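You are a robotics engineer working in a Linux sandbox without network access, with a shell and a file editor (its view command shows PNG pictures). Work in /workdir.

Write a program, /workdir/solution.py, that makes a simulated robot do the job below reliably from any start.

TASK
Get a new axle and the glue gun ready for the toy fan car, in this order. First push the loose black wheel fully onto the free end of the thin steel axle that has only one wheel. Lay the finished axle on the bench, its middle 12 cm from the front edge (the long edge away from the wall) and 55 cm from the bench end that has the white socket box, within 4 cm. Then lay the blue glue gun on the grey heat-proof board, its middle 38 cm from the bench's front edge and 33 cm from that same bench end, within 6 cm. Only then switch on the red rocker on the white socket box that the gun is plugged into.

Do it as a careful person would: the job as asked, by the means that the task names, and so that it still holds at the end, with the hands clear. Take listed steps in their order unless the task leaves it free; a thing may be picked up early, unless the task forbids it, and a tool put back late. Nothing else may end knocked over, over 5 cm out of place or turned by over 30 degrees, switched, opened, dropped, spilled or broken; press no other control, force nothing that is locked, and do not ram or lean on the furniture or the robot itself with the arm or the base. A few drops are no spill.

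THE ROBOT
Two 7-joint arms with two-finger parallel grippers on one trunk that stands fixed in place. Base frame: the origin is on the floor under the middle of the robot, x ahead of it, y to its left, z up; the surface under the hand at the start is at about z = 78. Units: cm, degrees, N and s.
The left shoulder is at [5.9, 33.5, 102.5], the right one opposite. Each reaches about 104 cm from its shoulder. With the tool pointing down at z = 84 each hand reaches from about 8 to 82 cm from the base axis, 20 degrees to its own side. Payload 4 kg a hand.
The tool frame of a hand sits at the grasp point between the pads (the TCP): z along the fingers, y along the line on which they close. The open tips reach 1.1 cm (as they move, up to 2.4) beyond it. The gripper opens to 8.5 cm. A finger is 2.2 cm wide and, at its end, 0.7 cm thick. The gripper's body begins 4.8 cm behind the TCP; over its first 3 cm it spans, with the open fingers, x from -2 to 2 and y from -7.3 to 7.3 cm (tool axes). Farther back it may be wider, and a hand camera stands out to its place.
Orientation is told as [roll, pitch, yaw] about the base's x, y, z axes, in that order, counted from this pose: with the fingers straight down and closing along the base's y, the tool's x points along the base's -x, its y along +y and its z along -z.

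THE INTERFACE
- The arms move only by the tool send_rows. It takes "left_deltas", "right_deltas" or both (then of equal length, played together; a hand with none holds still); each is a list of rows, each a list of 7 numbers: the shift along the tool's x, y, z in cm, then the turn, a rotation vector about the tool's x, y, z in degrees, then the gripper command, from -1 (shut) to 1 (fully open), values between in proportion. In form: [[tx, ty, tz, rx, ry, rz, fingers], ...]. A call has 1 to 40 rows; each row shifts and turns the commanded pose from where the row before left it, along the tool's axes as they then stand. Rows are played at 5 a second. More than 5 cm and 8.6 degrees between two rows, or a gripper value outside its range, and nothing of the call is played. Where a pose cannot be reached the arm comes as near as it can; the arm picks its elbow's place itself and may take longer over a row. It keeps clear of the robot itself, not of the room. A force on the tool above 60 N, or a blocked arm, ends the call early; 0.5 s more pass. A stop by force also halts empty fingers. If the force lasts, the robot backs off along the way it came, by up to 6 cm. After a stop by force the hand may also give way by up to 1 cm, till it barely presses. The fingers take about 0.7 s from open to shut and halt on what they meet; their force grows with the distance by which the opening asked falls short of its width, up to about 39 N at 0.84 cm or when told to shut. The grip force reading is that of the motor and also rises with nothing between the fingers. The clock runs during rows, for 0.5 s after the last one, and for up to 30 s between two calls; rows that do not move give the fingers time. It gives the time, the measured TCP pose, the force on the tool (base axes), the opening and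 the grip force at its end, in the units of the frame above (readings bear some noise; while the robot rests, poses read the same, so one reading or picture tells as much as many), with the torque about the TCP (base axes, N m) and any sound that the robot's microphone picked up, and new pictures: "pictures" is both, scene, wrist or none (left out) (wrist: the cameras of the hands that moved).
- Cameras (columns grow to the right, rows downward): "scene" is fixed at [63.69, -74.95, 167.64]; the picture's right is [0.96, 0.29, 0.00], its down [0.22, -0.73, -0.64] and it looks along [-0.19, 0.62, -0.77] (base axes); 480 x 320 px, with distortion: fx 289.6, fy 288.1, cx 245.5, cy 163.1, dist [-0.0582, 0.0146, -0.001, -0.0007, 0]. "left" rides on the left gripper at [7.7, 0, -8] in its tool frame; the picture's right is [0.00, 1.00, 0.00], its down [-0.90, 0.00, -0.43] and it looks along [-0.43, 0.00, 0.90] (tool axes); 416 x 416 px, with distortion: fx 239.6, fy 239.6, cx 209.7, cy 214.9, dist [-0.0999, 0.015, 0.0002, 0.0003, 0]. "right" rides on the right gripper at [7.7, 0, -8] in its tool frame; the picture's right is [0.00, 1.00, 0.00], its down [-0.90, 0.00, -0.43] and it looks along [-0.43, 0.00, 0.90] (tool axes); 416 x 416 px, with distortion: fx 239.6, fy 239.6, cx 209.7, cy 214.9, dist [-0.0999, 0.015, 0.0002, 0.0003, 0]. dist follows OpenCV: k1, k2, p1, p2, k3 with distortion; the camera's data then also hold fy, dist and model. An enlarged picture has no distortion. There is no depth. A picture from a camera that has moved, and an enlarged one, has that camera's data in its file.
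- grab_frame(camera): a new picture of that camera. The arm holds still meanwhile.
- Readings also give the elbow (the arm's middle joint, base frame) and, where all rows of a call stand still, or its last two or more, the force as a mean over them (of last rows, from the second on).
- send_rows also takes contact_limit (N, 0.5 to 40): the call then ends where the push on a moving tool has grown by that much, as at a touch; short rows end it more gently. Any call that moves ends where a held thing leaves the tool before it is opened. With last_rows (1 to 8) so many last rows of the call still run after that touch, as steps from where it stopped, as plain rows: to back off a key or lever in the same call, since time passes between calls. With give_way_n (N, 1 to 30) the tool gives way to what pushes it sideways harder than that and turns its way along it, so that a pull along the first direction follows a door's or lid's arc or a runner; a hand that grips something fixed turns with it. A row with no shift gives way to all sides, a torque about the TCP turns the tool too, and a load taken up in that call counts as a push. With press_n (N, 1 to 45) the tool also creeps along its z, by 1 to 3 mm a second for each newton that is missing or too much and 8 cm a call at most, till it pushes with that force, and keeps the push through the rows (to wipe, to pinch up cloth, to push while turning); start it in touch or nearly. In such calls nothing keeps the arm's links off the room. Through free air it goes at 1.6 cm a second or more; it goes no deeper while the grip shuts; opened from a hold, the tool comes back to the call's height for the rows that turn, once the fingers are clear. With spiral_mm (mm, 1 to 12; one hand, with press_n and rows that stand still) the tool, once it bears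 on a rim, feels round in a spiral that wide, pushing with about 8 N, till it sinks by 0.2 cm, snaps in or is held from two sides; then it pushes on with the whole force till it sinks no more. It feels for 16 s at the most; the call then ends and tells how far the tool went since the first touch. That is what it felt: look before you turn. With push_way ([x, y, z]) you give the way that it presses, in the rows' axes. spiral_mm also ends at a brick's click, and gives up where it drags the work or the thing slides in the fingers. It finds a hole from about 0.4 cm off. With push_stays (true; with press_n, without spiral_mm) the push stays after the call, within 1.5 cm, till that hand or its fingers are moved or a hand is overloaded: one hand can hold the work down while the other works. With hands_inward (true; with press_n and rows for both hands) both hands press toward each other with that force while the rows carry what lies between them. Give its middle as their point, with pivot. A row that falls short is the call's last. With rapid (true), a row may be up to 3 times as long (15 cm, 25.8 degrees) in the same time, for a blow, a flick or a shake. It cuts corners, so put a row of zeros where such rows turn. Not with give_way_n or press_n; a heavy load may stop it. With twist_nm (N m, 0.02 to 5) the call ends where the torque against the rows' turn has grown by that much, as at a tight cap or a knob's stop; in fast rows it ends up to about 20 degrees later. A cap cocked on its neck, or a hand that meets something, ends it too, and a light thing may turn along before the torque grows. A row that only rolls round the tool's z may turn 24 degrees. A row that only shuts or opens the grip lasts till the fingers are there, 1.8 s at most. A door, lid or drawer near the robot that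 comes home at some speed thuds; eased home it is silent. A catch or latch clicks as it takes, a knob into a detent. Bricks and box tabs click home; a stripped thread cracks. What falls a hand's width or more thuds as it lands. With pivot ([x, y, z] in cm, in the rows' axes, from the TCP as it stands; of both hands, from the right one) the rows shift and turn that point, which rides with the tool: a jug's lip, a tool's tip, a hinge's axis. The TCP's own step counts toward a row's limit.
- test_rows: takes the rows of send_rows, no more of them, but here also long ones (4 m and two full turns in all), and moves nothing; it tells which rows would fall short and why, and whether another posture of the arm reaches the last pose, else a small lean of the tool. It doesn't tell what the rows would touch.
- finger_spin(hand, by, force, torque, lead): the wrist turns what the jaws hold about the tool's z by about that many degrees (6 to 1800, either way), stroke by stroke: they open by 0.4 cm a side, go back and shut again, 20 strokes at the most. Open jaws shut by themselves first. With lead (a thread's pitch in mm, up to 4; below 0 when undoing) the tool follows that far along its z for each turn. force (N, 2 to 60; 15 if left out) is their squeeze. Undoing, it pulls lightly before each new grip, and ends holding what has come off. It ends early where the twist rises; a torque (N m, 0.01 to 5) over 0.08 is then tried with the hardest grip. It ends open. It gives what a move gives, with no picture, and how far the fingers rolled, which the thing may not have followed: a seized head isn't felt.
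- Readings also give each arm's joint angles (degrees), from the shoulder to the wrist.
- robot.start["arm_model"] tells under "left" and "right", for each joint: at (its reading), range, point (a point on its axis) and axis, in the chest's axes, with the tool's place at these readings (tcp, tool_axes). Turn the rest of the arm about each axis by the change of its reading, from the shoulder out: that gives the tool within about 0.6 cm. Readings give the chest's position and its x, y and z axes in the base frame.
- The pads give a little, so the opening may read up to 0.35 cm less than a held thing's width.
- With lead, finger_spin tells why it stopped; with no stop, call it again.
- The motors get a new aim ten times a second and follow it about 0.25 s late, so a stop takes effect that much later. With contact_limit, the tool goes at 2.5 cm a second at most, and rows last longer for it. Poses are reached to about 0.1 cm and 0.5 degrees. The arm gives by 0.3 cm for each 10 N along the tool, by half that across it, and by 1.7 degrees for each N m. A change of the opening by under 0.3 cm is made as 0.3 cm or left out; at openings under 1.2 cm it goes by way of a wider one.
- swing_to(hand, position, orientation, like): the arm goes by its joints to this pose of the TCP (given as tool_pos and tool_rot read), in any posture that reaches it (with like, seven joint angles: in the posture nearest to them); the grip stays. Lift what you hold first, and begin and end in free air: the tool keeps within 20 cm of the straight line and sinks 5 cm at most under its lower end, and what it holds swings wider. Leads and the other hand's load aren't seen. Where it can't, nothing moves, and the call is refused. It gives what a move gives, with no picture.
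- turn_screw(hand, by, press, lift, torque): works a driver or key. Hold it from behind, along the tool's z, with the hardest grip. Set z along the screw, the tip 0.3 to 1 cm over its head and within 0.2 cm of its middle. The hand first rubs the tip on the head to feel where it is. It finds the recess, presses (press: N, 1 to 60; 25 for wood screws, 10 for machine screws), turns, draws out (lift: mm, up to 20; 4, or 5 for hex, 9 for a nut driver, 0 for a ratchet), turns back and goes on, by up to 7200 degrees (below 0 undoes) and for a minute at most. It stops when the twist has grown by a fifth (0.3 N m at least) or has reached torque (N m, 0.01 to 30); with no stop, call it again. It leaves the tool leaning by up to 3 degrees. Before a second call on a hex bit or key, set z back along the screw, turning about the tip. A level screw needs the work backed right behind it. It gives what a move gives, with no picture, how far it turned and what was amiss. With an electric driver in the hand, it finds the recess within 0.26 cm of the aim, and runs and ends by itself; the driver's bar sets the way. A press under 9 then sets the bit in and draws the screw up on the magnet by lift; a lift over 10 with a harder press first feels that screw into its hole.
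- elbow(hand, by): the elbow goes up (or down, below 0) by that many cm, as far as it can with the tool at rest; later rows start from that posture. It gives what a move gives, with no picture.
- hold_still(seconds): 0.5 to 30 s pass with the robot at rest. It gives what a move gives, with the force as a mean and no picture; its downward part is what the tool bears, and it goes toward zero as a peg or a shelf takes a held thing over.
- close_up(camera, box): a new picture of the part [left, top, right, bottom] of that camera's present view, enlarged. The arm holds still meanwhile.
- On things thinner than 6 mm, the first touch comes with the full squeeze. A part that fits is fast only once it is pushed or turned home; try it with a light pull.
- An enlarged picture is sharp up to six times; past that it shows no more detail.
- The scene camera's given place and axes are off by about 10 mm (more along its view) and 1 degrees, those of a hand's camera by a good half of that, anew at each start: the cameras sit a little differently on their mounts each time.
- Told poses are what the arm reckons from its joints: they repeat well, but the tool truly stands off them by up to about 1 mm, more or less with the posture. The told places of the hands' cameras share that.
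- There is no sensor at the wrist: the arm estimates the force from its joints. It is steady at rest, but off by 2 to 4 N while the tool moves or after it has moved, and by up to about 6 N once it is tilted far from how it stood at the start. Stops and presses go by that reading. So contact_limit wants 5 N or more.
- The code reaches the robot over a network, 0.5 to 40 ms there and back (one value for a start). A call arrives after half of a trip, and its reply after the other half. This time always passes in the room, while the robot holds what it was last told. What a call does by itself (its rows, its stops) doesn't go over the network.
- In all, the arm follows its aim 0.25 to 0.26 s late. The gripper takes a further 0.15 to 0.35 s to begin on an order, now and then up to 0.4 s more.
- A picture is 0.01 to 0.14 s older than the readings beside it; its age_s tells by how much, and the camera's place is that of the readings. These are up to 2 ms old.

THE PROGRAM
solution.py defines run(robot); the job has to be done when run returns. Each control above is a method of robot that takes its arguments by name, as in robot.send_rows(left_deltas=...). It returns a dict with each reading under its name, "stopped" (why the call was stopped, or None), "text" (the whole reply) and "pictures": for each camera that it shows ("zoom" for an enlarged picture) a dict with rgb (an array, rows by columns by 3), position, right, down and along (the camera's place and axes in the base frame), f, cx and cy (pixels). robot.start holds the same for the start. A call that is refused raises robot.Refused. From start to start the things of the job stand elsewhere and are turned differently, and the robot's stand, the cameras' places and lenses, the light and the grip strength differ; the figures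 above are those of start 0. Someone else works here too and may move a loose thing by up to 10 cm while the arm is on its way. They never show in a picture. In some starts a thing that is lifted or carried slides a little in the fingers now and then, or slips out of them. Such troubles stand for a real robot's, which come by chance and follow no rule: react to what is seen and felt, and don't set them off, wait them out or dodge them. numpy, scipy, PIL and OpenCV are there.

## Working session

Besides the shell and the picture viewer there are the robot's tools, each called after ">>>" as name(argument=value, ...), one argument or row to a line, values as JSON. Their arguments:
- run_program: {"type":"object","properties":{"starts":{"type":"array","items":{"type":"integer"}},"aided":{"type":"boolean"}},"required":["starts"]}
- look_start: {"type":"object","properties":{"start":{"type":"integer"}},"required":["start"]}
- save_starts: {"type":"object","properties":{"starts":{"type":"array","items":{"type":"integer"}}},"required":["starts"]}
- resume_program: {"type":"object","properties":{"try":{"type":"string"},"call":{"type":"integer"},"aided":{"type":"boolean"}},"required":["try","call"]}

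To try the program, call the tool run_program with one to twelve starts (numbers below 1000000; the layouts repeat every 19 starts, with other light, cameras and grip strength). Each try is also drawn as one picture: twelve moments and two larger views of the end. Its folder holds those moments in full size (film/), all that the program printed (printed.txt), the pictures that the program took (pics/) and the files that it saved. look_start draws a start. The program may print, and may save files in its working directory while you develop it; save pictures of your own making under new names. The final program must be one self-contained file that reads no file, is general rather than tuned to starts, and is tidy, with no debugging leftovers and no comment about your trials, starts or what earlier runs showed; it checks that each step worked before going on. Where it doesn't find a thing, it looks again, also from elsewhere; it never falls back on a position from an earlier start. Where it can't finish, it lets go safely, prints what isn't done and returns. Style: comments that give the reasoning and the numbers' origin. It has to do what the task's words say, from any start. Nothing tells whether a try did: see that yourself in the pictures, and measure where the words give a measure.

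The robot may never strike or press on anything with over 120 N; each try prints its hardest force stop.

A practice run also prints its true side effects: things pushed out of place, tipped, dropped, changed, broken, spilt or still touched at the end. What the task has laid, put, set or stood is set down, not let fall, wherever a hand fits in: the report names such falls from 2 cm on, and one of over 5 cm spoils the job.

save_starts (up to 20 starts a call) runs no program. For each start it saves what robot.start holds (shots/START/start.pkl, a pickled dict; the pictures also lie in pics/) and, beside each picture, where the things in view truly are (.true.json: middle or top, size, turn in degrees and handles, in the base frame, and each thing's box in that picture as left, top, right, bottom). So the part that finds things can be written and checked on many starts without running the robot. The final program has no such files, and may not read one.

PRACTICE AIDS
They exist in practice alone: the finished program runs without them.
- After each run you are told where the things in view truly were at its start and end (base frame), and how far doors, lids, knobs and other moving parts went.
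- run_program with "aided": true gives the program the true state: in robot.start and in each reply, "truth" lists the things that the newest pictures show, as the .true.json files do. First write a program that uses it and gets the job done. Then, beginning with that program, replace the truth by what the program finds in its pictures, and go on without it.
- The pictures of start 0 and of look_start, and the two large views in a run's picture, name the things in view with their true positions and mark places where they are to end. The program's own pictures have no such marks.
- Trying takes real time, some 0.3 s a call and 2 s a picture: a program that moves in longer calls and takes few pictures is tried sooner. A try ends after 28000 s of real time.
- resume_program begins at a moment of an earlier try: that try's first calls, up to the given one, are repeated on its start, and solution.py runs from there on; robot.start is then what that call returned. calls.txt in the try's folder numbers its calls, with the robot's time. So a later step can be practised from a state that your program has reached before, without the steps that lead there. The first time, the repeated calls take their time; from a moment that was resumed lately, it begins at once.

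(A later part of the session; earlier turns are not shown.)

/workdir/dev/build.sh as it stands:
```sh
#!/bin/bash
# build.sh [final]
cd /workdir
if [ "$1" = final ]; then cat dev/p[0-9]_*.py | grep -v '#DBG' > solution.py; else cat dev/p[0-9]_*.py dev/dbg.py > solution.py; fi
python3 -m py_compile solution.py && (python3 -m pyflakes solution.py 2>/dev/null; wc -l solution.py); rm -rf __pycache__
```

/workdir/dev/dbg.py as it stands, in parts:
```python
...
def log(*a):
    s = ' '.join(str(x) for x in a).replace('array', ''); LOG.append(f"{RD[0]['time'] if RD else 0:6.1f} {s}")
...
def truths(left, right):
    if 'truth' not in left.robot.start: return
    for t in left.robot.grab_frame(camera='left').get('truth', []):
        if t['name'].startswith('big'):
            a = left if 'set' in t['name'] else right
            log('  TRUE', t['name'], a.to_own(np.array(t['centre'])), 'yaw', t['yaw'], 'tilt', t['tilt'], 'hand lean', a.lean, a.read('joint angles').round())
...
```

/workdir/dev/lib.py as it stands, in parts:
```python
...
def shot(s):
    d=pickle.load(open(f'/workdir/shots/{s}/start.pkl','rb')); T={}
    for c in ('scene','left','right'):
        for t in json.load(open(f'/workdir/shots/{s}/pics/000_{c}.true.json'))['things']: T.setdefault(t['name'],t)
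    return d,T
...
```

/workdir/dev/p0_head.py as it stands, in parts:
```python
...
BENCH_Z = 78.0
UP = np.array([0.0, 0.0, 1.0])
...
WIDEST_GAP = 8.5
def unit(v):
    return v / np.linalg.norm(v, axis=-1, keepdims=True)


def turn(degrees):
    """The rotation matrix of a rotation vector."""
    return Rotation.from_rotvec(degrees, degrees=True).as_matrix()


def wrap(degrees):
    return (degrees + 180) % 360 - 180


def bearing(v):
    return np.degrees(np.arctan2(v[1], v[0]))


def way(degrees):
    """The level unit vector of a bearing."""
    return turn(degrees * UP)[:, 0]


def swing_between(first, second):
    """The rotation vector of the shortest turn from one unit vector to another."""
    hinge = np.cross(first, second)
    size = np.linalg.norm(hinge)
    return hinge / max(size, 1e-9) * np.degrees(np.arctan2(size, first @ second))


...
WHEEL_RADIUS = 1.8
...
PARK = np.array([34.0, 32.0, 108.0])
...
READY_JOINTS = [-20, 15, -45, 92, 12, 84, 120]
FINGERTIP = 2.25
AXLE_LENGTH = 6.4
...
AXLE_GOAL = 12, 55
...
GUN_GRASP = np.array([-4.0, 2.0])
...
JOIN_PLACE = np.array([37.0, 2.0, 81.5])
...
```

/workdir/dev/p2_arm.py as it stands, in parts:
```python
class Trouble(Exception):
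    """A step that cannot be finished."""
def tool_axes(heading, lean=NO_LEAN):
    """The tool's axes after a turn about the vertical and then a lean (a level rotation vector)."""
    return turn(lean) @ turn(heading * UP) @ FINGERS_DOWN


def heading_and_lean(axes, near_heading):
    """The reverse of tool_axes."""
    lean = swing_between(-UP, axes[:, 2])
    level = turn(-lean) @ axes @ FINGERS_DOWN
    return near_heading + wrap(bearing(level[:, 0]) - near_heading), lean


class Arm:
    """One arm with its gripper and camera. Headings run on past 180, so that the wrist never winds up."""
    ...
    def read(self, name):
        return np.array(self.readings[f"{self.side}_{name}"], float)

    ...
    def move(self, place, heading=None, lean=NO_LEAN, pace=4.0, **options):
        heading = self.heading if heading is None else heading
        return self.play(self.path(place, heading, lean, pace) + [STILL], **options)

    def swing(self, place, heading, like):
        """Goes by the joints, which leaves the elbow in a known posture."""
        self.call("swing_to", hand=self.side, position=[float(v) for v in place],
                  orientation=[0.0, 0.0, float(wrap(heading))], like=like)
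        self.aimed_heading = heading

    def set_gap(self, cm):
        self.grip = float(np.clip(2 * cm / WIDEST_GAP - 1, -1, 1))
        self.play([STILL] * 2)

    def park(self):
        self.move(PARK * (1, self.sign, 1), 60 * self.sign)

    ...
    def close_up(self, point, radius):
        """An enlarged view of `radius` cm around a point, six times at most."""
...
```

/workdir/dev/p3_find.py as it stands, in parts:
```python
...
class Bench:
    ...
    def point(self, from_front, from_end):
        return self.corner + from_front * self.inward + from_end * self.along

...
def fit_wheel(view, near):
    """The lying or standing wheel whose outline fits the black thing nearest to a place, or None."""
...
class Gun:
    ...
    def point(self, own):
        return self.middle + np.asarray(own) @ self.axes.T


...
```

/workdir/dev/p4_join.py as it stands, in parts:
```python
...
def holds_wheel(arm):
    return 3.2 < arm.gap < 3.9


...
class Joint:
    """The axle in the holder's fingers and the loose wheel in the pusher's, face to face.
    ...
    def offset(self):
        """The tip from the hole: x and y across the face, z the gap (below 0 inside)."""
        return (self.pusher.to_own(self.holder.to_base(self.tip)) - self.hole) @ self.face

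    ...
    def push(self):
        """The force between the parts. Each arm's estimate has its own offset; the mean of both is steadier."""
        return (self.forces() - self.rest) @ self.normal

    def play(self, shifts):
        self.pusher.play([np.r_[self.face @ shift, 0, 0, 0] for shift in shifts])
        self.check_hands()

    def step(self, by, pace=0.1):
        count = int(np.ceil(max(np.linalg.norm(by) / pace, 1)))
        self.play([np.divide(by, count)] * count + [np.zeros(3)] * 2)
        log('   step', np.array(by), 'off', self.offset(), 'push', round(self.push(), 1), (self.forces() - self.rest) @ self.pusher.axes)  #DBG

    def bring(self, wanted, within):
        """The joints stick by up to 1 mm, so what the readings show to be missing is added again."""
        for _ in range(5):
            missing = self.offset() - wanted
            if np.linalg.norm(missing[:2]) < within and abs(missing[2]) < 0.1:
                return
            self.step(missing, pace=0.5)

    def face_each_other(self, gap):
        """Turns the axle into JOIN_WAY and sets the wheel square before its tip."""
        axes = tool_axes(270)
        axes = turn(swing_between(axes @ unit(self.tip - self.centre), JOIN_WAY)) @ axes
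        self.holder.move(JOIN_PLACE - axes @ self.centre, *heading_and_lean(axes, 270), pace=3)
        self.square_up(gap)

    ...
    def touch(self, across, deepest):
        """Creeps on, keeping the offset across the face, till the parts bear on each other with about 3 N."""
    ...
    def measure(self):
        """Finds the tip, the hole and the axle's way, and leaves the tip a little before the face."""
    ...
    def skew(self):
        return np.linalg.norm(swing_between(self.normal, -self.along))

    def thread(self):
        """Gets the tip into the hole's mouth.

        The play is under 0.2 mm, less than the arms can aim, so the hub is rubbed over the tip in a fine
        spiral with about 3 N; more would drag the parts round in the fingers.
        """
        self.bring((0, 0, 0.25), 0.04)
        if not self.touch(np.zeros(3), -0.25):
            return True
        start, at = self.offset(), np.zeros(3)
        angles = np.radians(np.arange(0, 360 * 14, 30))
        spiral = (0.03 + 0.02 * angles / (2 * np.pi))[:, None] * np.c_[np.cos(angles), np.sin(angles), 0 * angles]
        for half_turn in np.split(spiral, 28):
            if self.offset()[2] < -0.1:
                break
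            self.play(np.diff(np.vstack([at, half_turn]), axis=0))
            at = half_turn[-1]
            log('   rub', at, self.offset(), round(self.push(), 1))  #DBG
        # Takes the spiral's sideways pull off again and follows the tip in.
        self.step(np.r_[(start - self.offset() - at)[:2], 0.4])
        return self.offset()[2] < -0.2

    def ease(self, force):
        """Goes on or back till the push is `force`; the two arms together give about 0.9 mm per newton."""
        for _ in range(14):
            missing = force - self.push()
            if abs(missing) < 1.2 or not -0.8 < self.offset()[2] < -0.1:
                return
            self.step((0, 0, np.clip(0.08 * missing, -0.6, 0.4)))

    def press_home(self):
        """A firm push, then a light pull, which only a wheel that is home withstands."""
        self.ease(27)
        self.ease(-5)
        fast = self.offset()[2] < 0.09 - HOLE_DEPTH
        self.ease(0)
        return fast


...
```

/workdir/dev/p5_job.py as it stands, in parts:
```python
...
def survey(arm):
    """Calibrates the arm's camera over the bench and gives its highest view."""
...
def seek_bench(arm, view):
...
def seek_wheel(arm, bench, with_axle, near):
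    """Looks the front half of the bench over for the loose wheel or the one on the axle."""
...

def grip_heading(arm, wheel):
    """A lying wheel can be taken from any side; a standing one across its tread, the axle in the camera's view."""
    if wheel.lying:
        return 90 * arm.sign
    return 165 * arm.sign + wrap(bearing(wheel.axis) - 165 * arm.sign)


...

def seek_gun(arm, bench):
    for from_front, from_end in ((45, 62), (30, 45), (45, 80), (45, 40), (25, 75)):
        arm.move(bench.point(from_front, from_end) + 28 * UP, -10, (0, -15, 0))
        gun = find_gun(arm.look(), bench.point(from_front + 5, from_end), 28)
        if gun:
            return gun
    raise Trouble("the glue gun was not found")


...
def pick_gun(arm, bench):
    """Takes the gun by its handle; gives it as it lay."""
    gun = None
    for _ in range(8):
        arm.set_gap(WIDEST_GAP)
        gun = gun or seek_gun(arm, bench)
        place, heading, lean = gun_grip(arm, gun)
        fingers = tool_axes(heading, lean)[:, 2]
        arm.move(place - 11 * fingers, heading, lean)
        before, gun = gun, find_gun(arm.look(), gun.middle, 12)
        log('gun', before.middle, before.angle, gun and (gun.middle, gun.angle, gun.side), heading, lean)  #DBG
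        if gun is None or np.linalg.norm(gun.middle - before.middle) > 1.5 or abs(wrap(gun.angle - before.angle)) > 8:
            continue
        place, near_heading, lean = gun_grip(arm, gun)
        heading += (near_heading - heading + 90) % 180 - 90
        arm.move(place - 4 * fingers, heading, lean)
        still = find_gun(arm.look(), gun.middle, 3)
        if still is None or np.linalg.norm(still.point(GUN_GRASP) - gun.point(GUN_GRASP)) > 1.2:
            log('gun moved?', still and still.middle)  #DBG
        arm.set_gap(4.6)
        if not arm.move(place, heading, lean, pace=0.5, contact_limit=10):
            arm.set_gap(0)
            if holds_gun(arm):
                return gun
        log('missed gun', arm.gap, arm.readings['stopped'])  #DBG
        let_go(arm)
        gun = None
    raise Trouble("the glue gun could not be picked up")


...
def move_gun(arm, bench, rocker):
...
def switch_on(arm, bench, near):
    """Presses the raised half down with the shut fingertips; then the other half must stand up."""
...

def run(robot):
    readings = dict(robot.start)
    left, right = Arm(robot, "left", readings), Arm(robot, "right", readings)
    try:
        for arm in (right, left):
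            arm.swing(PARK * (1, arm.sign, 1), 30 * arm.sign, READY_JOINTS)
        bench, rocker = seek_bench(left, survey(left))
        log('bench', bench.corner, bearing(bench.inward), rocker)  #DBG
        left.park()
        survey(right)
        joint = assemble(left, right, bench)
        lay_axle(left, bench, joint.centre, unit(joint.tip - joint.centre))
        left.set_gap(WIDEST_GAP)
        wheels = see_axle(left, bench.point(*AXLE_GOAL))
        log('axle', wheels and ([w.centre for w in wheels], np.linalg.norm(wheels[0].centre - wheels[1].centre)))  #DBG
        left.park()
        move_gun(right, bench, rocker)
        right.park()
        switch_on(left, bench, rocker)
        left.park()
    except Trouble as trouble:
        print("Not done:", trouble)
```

```bash
cd /workdir && python3 - <<'E'
p='dev/p4_join.py'; s=open(p).read()
a=s.index('        self.bring((0, 0, 0.25), 0.04)'); b=s.index('    def ease(self')
s=s[:a]+'''        self.bring((0, 0, 0.25), 0.04)
        if not self.touch(np.zeros(3), -0.25):
            return True
        start, at = self.offset(), np.zeros(3)
        # Friction holds the tip for the first 0.7 mm, so the spiral begins that wide.
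        angles = np.radians(np.arange(0, 360 * 14, 30))
        spiral = (0.07 + 0.016 * angles / (2 * np.pi))[:, None] * np.c_[np.cos(angles), np.sin(angles), 0 * angles]
        for half_turn in np.split(spiral, 28):
            if self.offset()[2] < -0.1:
                break
            shifts = np.diff(np.vstack([at, half_turn]), axis=0)
            self.play(shifts + 0.04 * np.clip(2 - self.push(), -2, 2) * UP / len(shifts))
            at = half_turn[-1]
            log('   rub', at, self.offset(), round(self.push(), 1))  #DBG
        # Takes the spiral's sideways pull off again and follows the tip in.
        self.step(np.r_[(start - self.offset() - at)[:2], 0.4])
        log('threaded', self.offset(), np.linalg.norm(at).round(2))  #DBG
        return self.offset()[2] < -0.2

'''+s[b:]
s=s.replace("spiral with about 3 N; more","spiral with about 2 N; more")
s=s.replace('''        self.ease(0)
        return fast
''','''        log('pulled', self.offset(), round(self.push(), 1))  #DBG
        self.ease(0)
        return fast

    def join(self):
        """True once the wheel is home. Rubbing turns the axle in the fingers, so each try measures anew."""
        self.face_each_other(7)
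        truths(self.holder, self.pusher)  #DBG
        for _ in range(4):
            try:
                self.measure()
                # A skew is put right by the next round's squaring up.
                if self.skew() < 4 and self.thread() and self.press_home():
                    return True
            except Unclear:
                log('unclear')  #DBG
                pass
            self.step((0, 0, -3), pace=0.3)
        return False
''')
open(p,'w').write(s)

p='dev/p5_job.py'; s=open(p).read()
a=s.index('def grip_heading'); b=s.index('def seek_gun')
s=s[:a]+'''def grip_heading(arm, wheel, misses):
    """A standing wheel is taken across its tread with the axle in the camera's view.

    A lying one can be taken from any side, so after a miss another side is tried.
    """
    if wheel.lying:
        return arm.sign * (90, 30, 150)[misses % 3]
    return 165 * arm.sign + wrap(bearing(wheel.axis) - 165 * arm.sign)


def pick_wheel(arm, bench, with_axle, near):
    """Takes a wheel by its tread and lifts it clear of the bench."""
    wheel, misses = None, 0
    for _ in range(10):
        arm.set_gap(WIDEST_GAP)
        wheel = wheel or seek_wheel(arm, bench, with_axle, near)
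        near, heading = wheel.centre, grip_heading(arm, wheel, misses)
        arm.move((*near[:2], BENCH_Z + 7), heading)
        # It may have been moved meanwhile, so it is looked at again from just above.
        wheel = fit_wheel(arm.close_up(near + 2 * wheel.has_axle * wheel.axis, 6), near)
        log('wheel', near, wheel and (wheel.centre, wheel.axis, wheel.has_axle))  #DBG
        if wheel is None or wheel.has_axle != with_axle:
            wheel = None
            continue
        off_heading = wrap(grip_heading(arm, wheel, misses) - heading)
        if np.linalg.norm(wheel.centre - near) > 1 or abs(off_heading) > 8:
            continue
        heading += off_heading
        place = np.r_[wheel.centre[:2], BENCH_Z + FINGERTIP + 0.2 if wheel.lying else wheel.centre[2] + 1.3]
        arm.grip = 0.25
        arm.move(place + 3.5 * UP, heading)
        if not arm.move(place, heading, pace=0.5, contact_limit=8):
            arm.set_gap(0)
            if holds_wheel(arm):
                arm.move(place + 2.5 * UP, heading, pace=1)
                if holds_wheel(arm):
                    return wheel
        log('missed', arm.gap, arm.readings['stopped'])  #DBG
        let_go(arm)
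        wheel, misses = None, misses + 1
    raise Trouble("a wheel could not be picked up")


def let_go(arm):
    """Opens just enough to come free, and draws back along the fingers."""
    arm.set_gap(min(max(arm.gap, 3) + 1.8, WIDEST_GAP))
    arm.move(arm.place - 6 * arm.axes[:, 2], lean=arm.lean, pace=1.5)


def set_down(arm):
    """Lowers what the hand holds until it rests, and lets go."""
    arm.move((*arm.place[:2], BENCH_Z + 1.5), lean=arm.lean, pace=0.3, contact_limit=6)
    let_go(arm)


def stand_aside(arm, bench):
    """Clears the middle of the bench for the other hand; a load stays low, so that it cannot fall far."""
    if holds_wheel(arm):
        arm.move(bench.point(13, 45 - 28 * arm.sign) + 5.5 * UP, 90 + 180 * arm.sign, pace=3)
    else:
        arm.move(arm.place + 8 * UP, lean=arm.lean)
        arm.park()


def assemble(left, right, bench):
    """Ends with the finished axle in the left hand; gives the joint, which knows how it lies there."""
    for _ in range(6):
        if not holds_wheel(right):
            pick_wheel(right, bench, False, bench.point(10, 45))
            stand_aside(right, bench)
        if not holds_wheel(left):
            pick_wheel(left, bench, True, bench.point(10, 35))
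        left.move(JOIN_PLACE + 1.5 * UP, 270, pace=3)
        joint, lost = Joint(left, right), False
        try:
            if joint.join():
                truths(left, right)  #DBG
                let_go(right)
                right.park()
                return joint
        except Lost:
            log('LOST', left.gap, right.gap)  #DBG
            lost = True
        right.move(right.place - 3 * right.axes[:, 2], lean=right.lean, pace=0.5)
        for arm in (right, left):
            stand_aside(arm, bench)
            # With both parts still held, the grips may be at fault, so they are taken anew.
            if not lost:
                set_down(arm)
                arm.park()
    raise Trouble("the wheel could not be pushed on")


def see_axle(arm, near):
    """The middle of the axle with both its wheels near a place, or None."""
    view = arm.close_up(near + WHEEL_RADIUS * UP, 7)
    first = fit_wheel(view, near + WHEEL_RADIUS * UP - AXLE_LENGTH / 2 * way(arm.heading))
    second = first and first.has_axle and fit_wheel(view, first.centre + AXLE_LENGTH * first.axis)
    log('axle', first and first.centre, second and (second.centre, np.linalg.norm(second.centre - first.centre)))  #DBG
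    if not second or abs(np.linalg.norm(second.centre - first.centre) - AXLE_LENGTH) > 0.5:
        return None
    return (first.centre + second.centre) / 2


def lay_axle(arm, bench, centre, along):
    """Sets the axle down level; `centre` is the held wheel's middle and `along` the axle's way, in the hand."""
    goal = bench.point(*AXLE_GOAL)
    for _ in range(5):
        axes = tool_axes(270)
        axes = turn(swing_between(axes @ along, way(270))) @ axes
        heading, lean = heading_and_lean(axes, 270)
        place = goal + WHEEL_RADIUS * UP - axes @ (centre + AXLE_LENGTH / 2 * along)
        if holds_wheel(arm):
            arm.move(place + 1.8 * UP, heading, lean, pace=2)
        if holds_wheel(arm):
            # A slide in the fingers changes the height, so the touch ends the way down.
            arm.move(place - 1.0 * UP, heading, lean, pace=0.15, contact_limit=5)
        log('laid', arm.place - place, arm.gap, bool(arm.readings['stopped']))  #DBG
        let_go(arm)
        arm.set_gap(WIDEST_GAP)
        middle = see_axle(arm, goal)
        if middle is not None and np.linalg.norm((middle - goal)[:2]) < 2.5:
            return
        pick_wheel(arm, bench, True, goal)
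        centre, along = np.array([0, 0, 1.3]), np.array([-1.0, 0, 0])
    raise Trouble("the axle does not lie at its place")


'''+s[b:]
s=s.replace('''        if still is None or np.linalg.norm(still.point(GUN_GRASP) - gun.point(GUN_GRASP)) > 1.2:
            log('gun moved?', still and still.middle)  #DBG
''','''        log('gun still', still and still.point(GUN_GRASP) - gun.point(GUN_GRASP))  #DBG
''')
a=s.index('def run(robot)')
s=s[:a]+'''def run(robot):
    readings = dict(robot.start)
    left, right = Arm(robot, "left", readings), Arm(robot, "right", readings)
    try:
        for arm in (right, left):
            arm.swing(PARK * (1, arm.sign, 1), 30 * arm.sign, READY_JOINTS)
        bench, rocker = seek_bench(left, survey(left))
        log('bench', bench.corner, bearing(bench.inward), rocker)  #DBG
        left.park()
        survey(right)
        joint = assemble(left, right, bench)
        lay_axle(left, bench, joint.centre, unit(joint.tip - joint.centre))
        left.park()
        move_gun(right, bench, rocker)
        right.park()
        switch_on(left, bench, rocker)
        left.park()
    except Trouble as trouble:
        print("Not done:", trouble)
'''
open(p,'w').write(s)
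E
dev/build.sh; python3 - <<'E'
exec(open('/workdir/dev/lib.py').read())
for s in range(19):
    d,T=shot(s); o=offset(s)
    print(s,o[:2],*[(np.array(T[n]['centre'])[:2]-o[:2],T[n]['yaw']) if n in T else None for n in ('big wheel set','big pull-off wheel','hot glue gun')])
E
```

```text
1188 solution.py
0 [0. 0.] (array([34.8,  5. ]), -90.0) (array([29., -7.]), -90.0) (array([ 75. , -30.2]), -39.0)
1 [0. 0.] (array([34.8,  5. ]), -90.0) (array([29., -7.]), -90.0) (array([ 78.1, -25.7]), 91.0)
2 [0. 5.] (array([34.8,  5. ]), -90.0) (array([29., -7.]), -90.0) (array([ 77.6, -17.8]), -171.0)
3 [5. 5.] (array([34.8,  5. ]), -90.0) (array([29., -7.]), -90.0) (array([ 72. , -24.9]), 179.0)
4 [ 0. -5.] (array([34.8,  5. ]), -90.0) (array([29., -7.]), -90.0) (array([ 79.4, -20.2]), 154.0)
5 [0. 0.] (array([34.8,  5. ]), -90.0) (array([29., -7.]), -90.0) (array([ 67.2, -17.4]), 2.0)
6 [5. 0.] (array([34.8,  5. ]), -90.0) (array([29., -7.]), -90.0) (array([ 78.3, -23.3]), 25.0)
7 [0. 0.] (array([34.8,  5. ]), -90.0) (array([29., -7.]), -90.0) (array([ 75.8, -22.8]), 45.0)
8 [0. 0.] (array([34.8,  5. ]), -90.0) (array([29., -7.]), -90.0) (array([ 81.2, -27.2]), -84.0)
9 [ 0. -5.] (array([34.8,  5. ]), -90.0) (array([29., -7.]), -90.0) (array([ 73.5, -26.9]), 118.0)
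10 [ 0. -5.] (array([34.8,  5. ]), -90.0) (array([29., -7.]), -90.0) (array([ 74.7, -30. ]), 162.0)
11 [ 0. -5.] (array([34.8,  5. ]), -90.0) (array([29., -7.]), -90.0) (array([ 60.2, -11.2]), 89.0)
12 [ 0. -5.] (array([34.8,  5. ]), -90.0) (array([29., -7.]), -90.0) (array([ 58.4, -12.7]), -60.0)
13 [5. 0.] (array([34.8,  5. ]), -90.0) (array([29., -7.]), -90.0) (array([ 78.1, -21.3]), 114.0)
14 [0. 0.] (array([34.8,  5. ]), -90.0) (array([29., -7.]), -90.0) (array([ 72.2, -18.6]), 82.0)
15 [0. 0.] (array([34.8,  5. ]), -90.0) (array([29., -7.]), -90.0) (array([ 78.8, -19.7]), -154.0)
16 [0. 0.] (array([34.8,  5. ]), -90.0) (array([29., -7.]), -90.0) (array([ 73.5, -18.5]), -165.0)
17 [5. 5.] (array([34.8,  5. ]), -90.0) (array([29., -7.]), -90.0) (array([ 74.1, -19.2]), -133.0)
18 [0. 5.] (array([34.8,  5. ]), -90.0) (array([29., -7.]), -90.0) (array([ 81.9, -21.8]), -67.0)
```

>>> run_program(
  starts=[101,102,103,105,106,107],
)

```text
start 101: the program ran to its end; ended at 432 s after 231 calls; force stops 0; side effects: none; picture: runs/018_start101/film.png
truly, at the start (base frame, cm): big wheel set middle [39.8, 5.0, 79.8], turned -90.0 degrees; bench front strip top [39.0, -35.0, 78.0], turned -90.0 degrees; hot glue gun middle [83.3, -23.3, 79.3], turned 25.0 degrees; grey heat-proof board top [64.0, 7.0, 78.0], turned -90.0 degrees; red socket switch middle [69.4, 25.0, 81.3], turned to -11.0 degrees (shut -11.0, open 11.0); lolly stick offcut middle [57.5, 18.0, 78.1], turned -40.0 degrees; offcut tin middle [58.5, 31.0, 79.4], turned -84.0 degrees; lolly stick offcut middle [59.5, 29.4, 78.2], turned -120.0 degrees; lolly stick offcut middle [57.2, 32.9, 78.2], turned -70.0 degrees; big pull-off wheel middle [34.0, -7.0, 78.5], turned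 -90.0 degrees; lolly stick offcut middle [60.0, 32.4, 78.2], turned -85.0 degrees; wired switch rocker middle [62.6, -28.0, 79.3], turned to -12.0 degrees (shut -12.0, open 12.0); wired rocker switch middle [62.7, -28.2, 78.7], turned -151.0 degrees; battery clip middle [60.2, -35.1, 80.6], turned -139.0 degrees; glue gun cord middle [68.1, -1.5, 78.8]; red motor wire middle [63.7, -33.4, 81.0]
truly, at the end (base frame, cm): big wheel set middle [37.6, -14.6, 79.8], turned -180.0 degrees; bench front strip top [39.0, -35.0, 78.0], turned -90.0 degrees; hot glue gun middle [63.4, 7.5, 79.4], turned 15.0 degrees; grey heat-proof board top [64.0, 7.0, 78.0], turned -90.0 degrees; red socket switch middle [69.4, 25.0, 81.3], turned to 10.8 degrees (shut -11.0, open 11.0); big pull-off wheel middle [37.6, -18.0, 79.8], turned 0.0 degrees; lolly stick offcut middle [57.2, 32.9, 78.2], turned -70.0 degrees; offcut tin middle [58.5, 31.0, 79.4], turned -84.0 degrees; battery clip middle [60.2, -35.1, 80.6], turned -139.0 degrees; lolly stick middle [40.0, -55.0, 78.1], turned -90.0 degrees; black and grey motor wire middle [62.8, -34.9, 82.8]; lolly stick offcut middle [59.5, 29.4, 78.2], turned -120.0 degrees; front car wheels middle [60.4, -36.3, 79.4], turned to -0.1 degrees (shut 0.0, open 360.0); lolly stick middle [45.0, -55.0, 78.1], turned -90.0 degrees; lolly stick offcut middle [60.0, 32.4, 78.2], turned -85.0 degrees; fan car middle [62.4, -38.3, 82.0], turned -139.0 degrees
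truly, parts that move: red socket switch turns from -11 (shut) to 11 (open) degrees: -11 at the start, -11 to 10.8 on the way, 10.8 at the end; wired switch rocker turns from -12 (shut) to 12 (open) degrees: -12 at the start, -12 to -12 on the way, -12 at the end; front car wheels turns from 0 (shut) to 360 (open) degrees: -0.1 at the start, -0.1 to -0.1 on the way, -0.1 at the end; rear car wheels turns from 0 (shut) to 360 (open) degrees: -0.1 at the start, -0.1 to -0.1 on the way, -0.1 at the end; pink car propeller turns from 0 (shut) to 360 (open) degrees: -0 at the start, -0 to -0 on the way, -0 at the end; loaded glue stick slides from 0 (shut) to 74 (open) mm: 0 at the start, 0 to 0 on the way, -0 at the end; glue gun trigger turns from 0 (shut) to 26 (open) degrees: -0 at the start, -0 to -0 on the way, -0 at the end; glue gun wire stand turns from -18 (shut) to 50 (open) degrees: 0 at the start, 0 to 0.2 on the way, 0.2 at the end

start 102: the program ran to its end; ended at 275 s after 142 calls; force stops 0; side effects: none; picture: runs/018_start102/film.png
truly, at the start (base frame, cm): big wheel set middle [34.8, 5.0, 79.8], turned -90.0 degrees; bench front strip top [34.0, -35.0, 78.0], turned -90.0 degrees; hot glue gun middle [75.8, -22.8, 79.3], turned 45.0 degrees; grey heat-proof board top [59.0, 7.0, 78.0], turned -90.0 degrees; red socket switch middle [64.4, 25.0, 81.3], turned to -11.0 degrees (shut -11.0, open 11.0); big pull-off wheel middle [29.0, -7.0, 78.5], turned -90.0 degrees; wired switch rocker middle [57.6, -28.0, 79.3], turned to -12.0 degrees (shut -12.0, open 12.0); wired rocker switch middle [57.7, -28.2, 78.7], turned -151.0 degrees; black and grey motor wire middle [57.8, -34.9, 82.8]; red motor wire middle [58.7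, -33.4, 81.0]; battery clip middle [55.2, -35.1, 80.6], turned -139.0 degrees; lolly stick offcut middle [52.5, 18.0, 78.1], turned -40.0 degrees; front car wheels middle [55.4, -36.3, 79.4], turned to -0.1 degrees (shut 0.0, open 360.0); fan car middle [57.4, -38.3, 82.0], turned -139.0 degrees; offcut tin middle [53.5, 31.0, 79.4], turned -84.0 degrees; lolly stick offcut middle [54.5, 29.4, 78.2], turned -120.0 degrees
truly, at the end (base frame, cm): big wheel set middle [33.1, -14.4, 79.8], turned 180.0 degrees; bench front strip top [34.0, -35.0, 78.0], turned -90.0 degrees; hot glue gun middle [58.6, 7.4, 79.6], turned 43.0 degrees; grey heat-proof board top [59.0, 7.0, 78.0], turned -90.0 degrees; red socket switch middle [64.4, 25.0, 81.3], turned to 10.9 degrees (shut -11.0, open 11.0); big pull-off wheel middle [33.1, -17.8, 79.8], turned -1.0 degrees; battery clip middle [55.2, -35.1, 80.6], turned -139.0 degrees; black and grey motor wire middle [57.8, -34.9, 82.8]; lolly stick offcut middle [52.2, 32.9, 78.2], turned -70.0 degrees; offcut tin middle [53.5, 31.0, 79.4], turned -84.0 degrees; fan car middle [57.4, -38.3, 82.0], turned -139.0 degrees; front car wheels middle [55.4, -36.3, 79.4], turned to -0.1 degrees (shut 0.0, open 360.0); lolly stick offcut middle [54.5, 29.4, 78.2], turned -120.0 degrees; lolly stick offcut middle [55.0, 32.4, 78.2], turned -85.0 degrees; red motor wire middle [58.7, -33.4, 81.0]; wired switch rocker middle [57.6, -28.0, 79.3], turned to -12.0 degrees (shut -12.0, open 12.0)
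truly, parts that move: red socket switch turns from -11 (shut) to 11 (open) degrees: -11 at the start, -11 to 10.9 on the way, 10.9 at the end; wired switch rocker turns from -12 (shut) to 12 (open) degrees: -12 at the start, -12 to -12 on the way, -12 at the end; front car wheels turns from 0 (shut) to 360 (open) degrees: -0.1 at the start, -0.1 to -0.1 on the way, -0.1 at the end; pink car propeller turns from 0 (shut) to 360 (open) degrees: -0 at the start, -0 to -0 on the way, -0 at the end; rear car wheels turns from 0 (shut) to 360 (open) degrees: -0.1 at the start, -0.1 to -0.1 on the way, -0.1 at the end; glue gun trigger turns from 0 (shut) to 26 (open) degrees: -0 at the start, -0 to -0 on the way, -0 at the end; loaded glue stick slides from 0 (shut) to 74 (open) mm: 0 at the start, 0 to 0 on the way, -0 at the end; glue gun wire stand turns from -18 (shut) to 50 (open) degrees: 0 at the start, -0.1 to 0 on the way, -0.1 at the end

start 103: the program ran to its end; ended at 283 s after 140 calls; force stops 0; side effects: none; picture: runs/018_start103/film.png
truly, at the start (base frame, cm): big wheel set middle [34.8, 5.0, 79.8], turned -90.0 degrees; bench front strip top [34.0, -35.0, 78.0], turned -90.0 degrees; hot glue gun middle [81.2, -27.2, 79.3], turned -84.0 degrees; grey heat-proof board top [59.0, 7.0, 78.0], turned -90.0 degrees; red socket switch middle [64.4, 25.0, 81.3], turned to -11.0 degrees (shut -11.0, open 11.0); offcut tin middle [53.5, 31.0, 79.4], turned -84.0 degrees; lolly stick offcut middle [52.5, 18.0, 78.1], turned -40.0 degrees; lolly stick offcut middle [54.5, 29.4, 78.2], turned -120.0 degrees; lolly stick offcut middle [52.2, 32.9, 78.2], turned -70.0 degrees; lolly stick offcut middle [55.0, 32.4, 78.2],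 turned -85.0 degrees; glue gun plug middle [72.0, 24.3, 82.4], turned 0.0 degrees; big pull-off wheel middle [29.0, -7.0, 78.5], turned -90.0 degrees; wired switch rocker middle [57.6, -28.0, 79.3], turned to -12.0 degrees (shut -12.0, open 12.0); black and grey motor wire middle [57.8, -34.9, 82.8]; wired rocker switch middle [57.7, -28.2, 78.7], turned -151.0 degrees; battery clip middle [55.2, -35.1, 80.6], turned -139.0 degrees
truly, at the end (base frame, cm): big wheel set middle [32.9, -14.4, 79.8], turned -179.0 degrees; bench front strip top [34.0, -35.0, 78.0], turned -90.0 degrees; hot glue gun middle [59.0, 7.3, 79.3], turned -74.0 degrees; grey heat-proof board top [59.0, 7.0, 78.0], turned -90.0 degrees; red socket switch middle [64.4, 25.0, 81.3], turned to 10.9 degrees (shut -11.0, open 11.0); big pull-off wheel middle [33.0, -17.8, 79.8], turned -175.0 degrees; black and grey motor wire middle [57.8, -34.9, 82.8]; battery clip middle [55.2, -35.1, 80.6], turned -139.0 degrees; lolly stick offcut middle [52.2, 32.9, 78.2], turned -70.0 degrees; offcut tin middle [53.5, 31.0, 79.4], turned -84.0 degrees; fan car middle [57.4, -38.3, 82.0], turned -139.0 degrees; front car wheels middle [55.4, -36.3, 79.4], turned to -0.1 degrees (shut 0.0, open 360.0); lolly stick offcut middle [54.5, 29.4, 78.2], turned -120.0 degrees; lolly stick offcut middle [55.0, 32.4, 78.2], turned -85.0 degrees; red motor wire middle [58.7, -33.4, 81.0]; wired switch rocker middle [57.6, -28.0, 79.3], turned to -12.0 degrees (shut -12.0, open 12.0)
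truly, parts that move: red socket switch turns from -11 (shut) to 11 (open) degrees: -11 at the start, -11 to 10.9 on the way, 10.9 at the end; wired switch rocker turns from -12 (shut) to 12 (open) degrees: -12 at the start, -12 to -12 on the way, -12 at the end; front car wheels turns from 0 (shut) to 360 (open) degrees: -0.1 at the start, -0.1 to -0.1 on the way, -0.1 at the end; pink car propeller turns from 0 (shut) to 360 (open) degrees: -0 at the start, -0 to -0 on the way, -0 at the end; rear car wheels turns from 0 (shut) to 360 (open) degrees: -0.1 at the start, -0.1 to -0.1 on the way, -0.1 at the end; loaded glue stick slides from 0 (shut) to 74 (open) mm: 0 at the start, 0 to 0 on the way, -0 at the end; glue gun trigger turns from 0 (shut) to 26 (open) degrees: -0 at the start, -0 to -0 on the way, -0 at the end; glue gun wire stand turns from -18 (shut) to 50 (open) degrees: 0 at the start, -0.2 to 0 on the way, -0.2 at the end

start 105: the program ran to its end; ended at 262 s after 130 calls; force stops 0; side effects: none; picture: runs/018_start105/film.png
truly, at the start (base frame, cm): big wheel set middle [34.8, 0.0, 79.8], turned -90.0 degrees; bench front strip top [34.0, -40.0, 78.0], turned -90.0 degrees; hot glue gun middle [74.7, -35.0, 79.3], turned 162.0 degrees; grey heat-proof board top [59.0, 2.0, 78.0], turned -90.0 degrees; red socket switch middle [64.4, 20.0, 81.3], turned to -11.0 degrees (shut -11.0, open 11.0); lolly stick offcut middle [52.5, 13.0, 78.1], turned -40.0 degrees; offcut tin middle [53.5, 26.0, 79.4], turned -84.0 degrees; lolly stick offcut middle [54.5, 24.4, 78.2], turned -120.0 degrees; lolly stick offcut middle [52.2, 27.9, 78.2], turned -70.0 degrees; lolly stick offcut middle [55.0, 27.4, 78.2],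 turned -85.0 degrees; glue gun plug middle [72.0, 19.3, 82.4], turned 0.0 degrees; big pull-off wheel middle [29.0, -12.0, 78.5], turned -90.0 degrees
truly, at the end (base frame, cm): big wheel set middle [32.9, -19.6, 79.8], turned 180.0 degrees; bench front strip top [34.0, -40.0, 78.0], turned -90.0 degrees; hot glue gun middle [59.0, 1.8, 79.3], turned 162.0 degrees; grey heat-proof board top [59.0, 2.0, 78.0], turned -90.0 degrees; red socket switch middle [64.4, 20.0, 81.3], turned to 10.8 degrees (shut -11.0, open 11.0); big pull-off wheel middle [32.9, -23.0, 79.8], turned -179.0 degrees; lolly stick offcut middle [52.2, 27.9, 78.2], turned -70.0 degrees; battery clip middle [55.2, -40.1, 80.6], turned -139.0 degrees; offcut tin middle [53.5, 26.0, 79.4], turned -84.0 degrees; lolly stick offcut middle [55.0, 27.4, 78.2], turned -85.0 degrees; front car wheels middle [55.4, -41.3, 79.4], turned to -0.1 degrees (shut 0.0, open 360.0); lolly stick offcut middle [54.5, 24.4, 78.2], turned -120.0 degrees; fan car middle [57.4, -43.3, 82.0], turned -139.0 degrees; red motor wire middle [58.7, -38.4, 81.0]; wired switch rocker middle [57.6, -33.0, 79.3], turned to -12.0 degrees (shut -12.0, open 12.0); wired rocker switch middle [57.7, -33.2, 78.7], turned -151.0 degrees
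truly, parts that move: red socket switch turns from -11 (shut) to 11 (open) degrees: -11 at the start, -11 to 10.8 on the way, 10.8 at the end; front car wheels turns from 0 (shut) to 360 (open) degrees: -0.1 at the start, -0.1 to -0.1 on the way, -0.1 at the end; wired switch rocker turns from -12 (shut) to 12 (open) degrees: -12 at the start, -12 to -12 on the way, -12 at the end; rear car wheels turns from 0 (shut) to 360 (open) degrees: -0.1 at the start, -0.1 to -0.1 on the way, -0.1 at the end; pink car propeller turns from 0 (shut) to 360 (open) degrees: -0 at the start, -0 to -0 on the way, -0 at the end; glue gun wire stand turns from -18 (shut) to 50 (open) degrees: 0 at the start, -0.1 to 0 on the way, -0.1 at the end; glue gun trigger turns from 0 (shut) to 26 (open) degrees: -0 at the start, -0 to -0 on the way, -0 at the end; loaded glue stick slides from 0 (shut) to 74 (open) mm: 0 at the start, 0 to 0 on the way, -0 at the end

start 106: the program ran to its end; ended at 265 s after 130 calls; force stops 0; side effects: none; picture: runs/018_start106/film.png
truly, at the start (base frame, cm): big wheel set middle [34.8, 0.0, 79.8], turned -90.0 degrees; bench front strip top [34.0, -40.0, 78.0], turned -90.0 degrees; hot glue gun middle [60.2, -16.2, 79.3], turned 89.0 degrees; grey heat-proof board top [59.0, 2.0, 78.0], turned -90.0 degrees; red socket switch middle [64.4, 20.0, 81.3], turned to -11.0 degrees (shut -11.0, open 11.0); lolly stick offcut middle [52.5, 13.0, 78.1], turned -40.0 degrees; offcut tin middle [53.5, 26.0, 79.4], turned -84.0 degrees; lolly stick offcut middle [54.5, 24.4, 78.2], turned -120.0 degrees; big pull-off wheel middle [29.0, -12.0, 78.5], turned -90.0 degrees; lolly stick offcut middle [52.2, 27.9, 78.2],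 turned -70.0 degrees; lolly stick offcut middle [55.0, 27.4, 78.2], turned -85.0 degrees; glue gun trigger middle [62.2, -17.4, 79.3], turned to -0.0 degrees (shut 0.0, open 26.0); wired switch rocker middle [57.6, -33.0, 79.3], turned to -12.0 degrees (shut -12.0, open 12.0); glue gun wire stand middle [63.3, -12.0, 79.4], turned to 0.0 degrees (shut -18.0, open 50.0); wired rocker switch middle [57.7, -33.2, 78.7], turned -151.0 degrees; battery clip middle [55.2, -40.1, 80.6], turned -139.0 degrees
truly, at the end (base frame, cm): big wheel set middle [32.9, -19.6, 79.8], turned -180.0 degrees; bench front strip top [34.0, -40.0, 78.0], turned -90.0 degrees; hot glue gun middle [58.7, 2.0, 79.3], turned 89.0 degrees; grey heat-proof board top [59.0, 2.0, 78.0], turned -90.0 degrees; red socket switch middle [64.4, 20.0, 81.3], turned to 10.8 degrees (shut -11.0, open 11.0); big pull-off wheel middle [32.9, -23.1, 79.8], turned 0.0 degrees; lolly stick offcut middle [52.2, 27.9, 78.2], turned -70.0 degrees; battery clip middle [55.2, -40.1, 80.6], turned -139.0 degrees; offcut tin middle [53.5, 26.0, 79.4], turned -84.0 degrees; lolly stick offcut middle [55.0, 27.4, 78.2], turned -85.0 degrees; front car wheels middle [55.4, -41.3, 79.4], turned to -0.1 degrees (shut 0.0, open 360.0); lolly stick offcut middle [54.5, 24.4, 78.2], turned -120.0 degrees; red motor wire middle [58.7, -38.4, 81.0]; fan car middle [57.4, -43.3, 82.0], turned -139.0 degrees; wired switch rocker middle [57.6, -33.0, 79.3], turned to -12.0 degrees (shut -12.0, open 12.0); wired rocker switch middle [57.7, -33.2, 78.7], turned -151.0 degrees
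truly, parts that move: red socket switch turns from -11 (shut) to 11 (open) degrees: -11 at the start, -11 to 10.8 on the way, 10.8 at the end; glue gun trigger turns from 0 (shut) to 26 (open) degrees: -0 at the start, -0 to -0 on the way, -0 at the end; wired switch rocker turns from -12 (shut) to 12 (open) degrees: -12 at the start, -12 to -12 on the way, -12 at the end; glue gun wire stand turns from -18 (shut) to 50 (open) degrees: 0 at the start, -0.2 to 0.5 on the way, 0.5 at the end; front car wheels turns from 0 (shut) to 360 (open) degrees: -0.1 at the start, -0.1 to -0.1 on the way, -0.1 at the end; rear car wheels turns from 0 (shut) to 360 (open) degrees: -0.1 at the start, -0.1 to -0.1 on the way, -0.1 at the end; pink car propeller turns from 0 (shut) to 360 (open) degrees: -0 at the start, -0 to -0 on the way, -0 at the end; loaded glue stick slides from 0 (shut) to 74 (open) mm: 0 at the start, 0 to 0 on the way, 0 at the end

start 107: the program ran to its end; ended at 266 s after 132 calls; force stops 0; side effects: none; picture: runs/018_start107/film.png
truly, at the start (base frame, cm): big wheel set middle [34.8, 0.0, 79.8], turned -90.0 degrees; bench front strip top [34.0, -40.0, 78.0], turned -90.0 degrees; hot glue gun middle [58.4, -17.7, 79.3], turned -60.0 degrees; grey heat-proof board top [59.0, 2.0, 78.0], turned -90.0 degrees; red socket switch middle [64.4, 20.0, 81.3], turned to -11.0 degrees (shut -11.0, open 11.0); loaded glue stick middle [49.5, -14.2, 79.4], slid to 0.0 (shut 0.0, open 7.4); glue gun trigger middle [56.1, -17.6, 79.4], turned to -0.0 degrees (shut 0.0, open 26.0); glue gun wire stand middle [57.9, -22.8, 79.4], turned to 0.0 degrees (shut -18.0, open 50.0); big pull-off wheel middle [29.0, -12.0, 78.5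], turned -90.0 degrees; wired switch rocker middle [57.6, -33.0, 79.3], turned to -12.0 degrees (shut -12.0, open 12.0); wired rocker switch middle [57.7, -33.2, 78.7], turned -151.0 degrees; lolly stick offcut middle [52.5, 13.0, 78.1], turned -40.0 degrees; black and grey motor wire middle [57.8, -39.9, 82.8]; offcut tin middle [53.5, 26.0, 79.4], turned -84.0 degrees; red motor wire middle [58.7, -38.4, 81.0]; lolly stick offcut middle [54.5, 24.4, 78.2], turned -120.0 degrees
truly, at the end (base frame, cm): big wheel set middle [32.6, -19.6, 79.8], turned -180.0 degrees; bench front strip top [34.0, -40.0, 78.0], turned -90.0 degrees; hot glue gun middle [59.2, 2.5, 79.3], turned -62.0 degrees; grey heat-proof board top [59.0, 2.0, 78.0], turned -90.0 degrees; red socket switch middle [64.4, 20.0, 81.3], turned to 10.8 degrees (shut -11.0, open 11.0); big pull-off wheel middle [32.6, -23.1, 79.8], turned 0.0 degrees; lolly stick offcut middle [52.2, 27.9, 78.2], turned -70.0 degrees; battery clip middle [55.2, -40.1, 80.6], turned -139.0 degrees; offcut tin middle [53.5, 26.0, 79.4], turned -84.0 degrees; front car wheels middle [55.4, -41.3, 79.4], turned to -0.1 degrees (shut 0.0, open 360.0); lolly stick offcut middle [55.0, 27.4, 78.2], turned -85.0 degrees; fan car middle [57.4, -43.3, 82.0], turned -139.0 degrees; red motor wire middle [58.7, -38.4, 81.0]; lolly stick offcut middle [54.5, 24.4, 78.2], turned -120.0 degrees; wired switch rocker middle [57.6, -33.0, 79.3], turned to -12.0 degrees (shut -12.0, open 12.0); wired rocker switch middle [57.7, -33.2, 78.7], turned -151.0 degrees
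truly, parts that move: red socket switch turns from -11 (shut) to 11 (open) degrees: -11 at the start, -11 to 10.8 on the way, 10.8 at the end; loaded glue stick slides from 0 (shut) to 74 (open) mm: 0 at the start, 0 to 0 on the way, 0 at the end; glue gun trigger turns from 0 (shut) to 26 (open) degrees: -0 at the start, -0 to -0 on the way, -0 at the end; glue gun wire stand turns from -18 (shut) to 50 (open) degrees: 0 at the start, -0.2 to 0 on the way, -0.2 at the end; wired switch rocker turns from -12 (shut) to 12 (open) degrees: -12 at the start, -12 to -12 on the way, -12 at the end; front car wheels turns from 0 (shut) to 360 (open) degrees: -0.1 at the start, -0.1 to -0.1 on the way, -0.1 at the end; rear car wheels turns from 0 (shut) to 360 (open) degrees: -0.1 at the start, -0.1 to -0.1 on the way, -0.1 at the end; pink car propeller turns from 0 (shut) to 360 (open) degrees: -0 at the start, -0 to -0 on the way, -0 at the end
```

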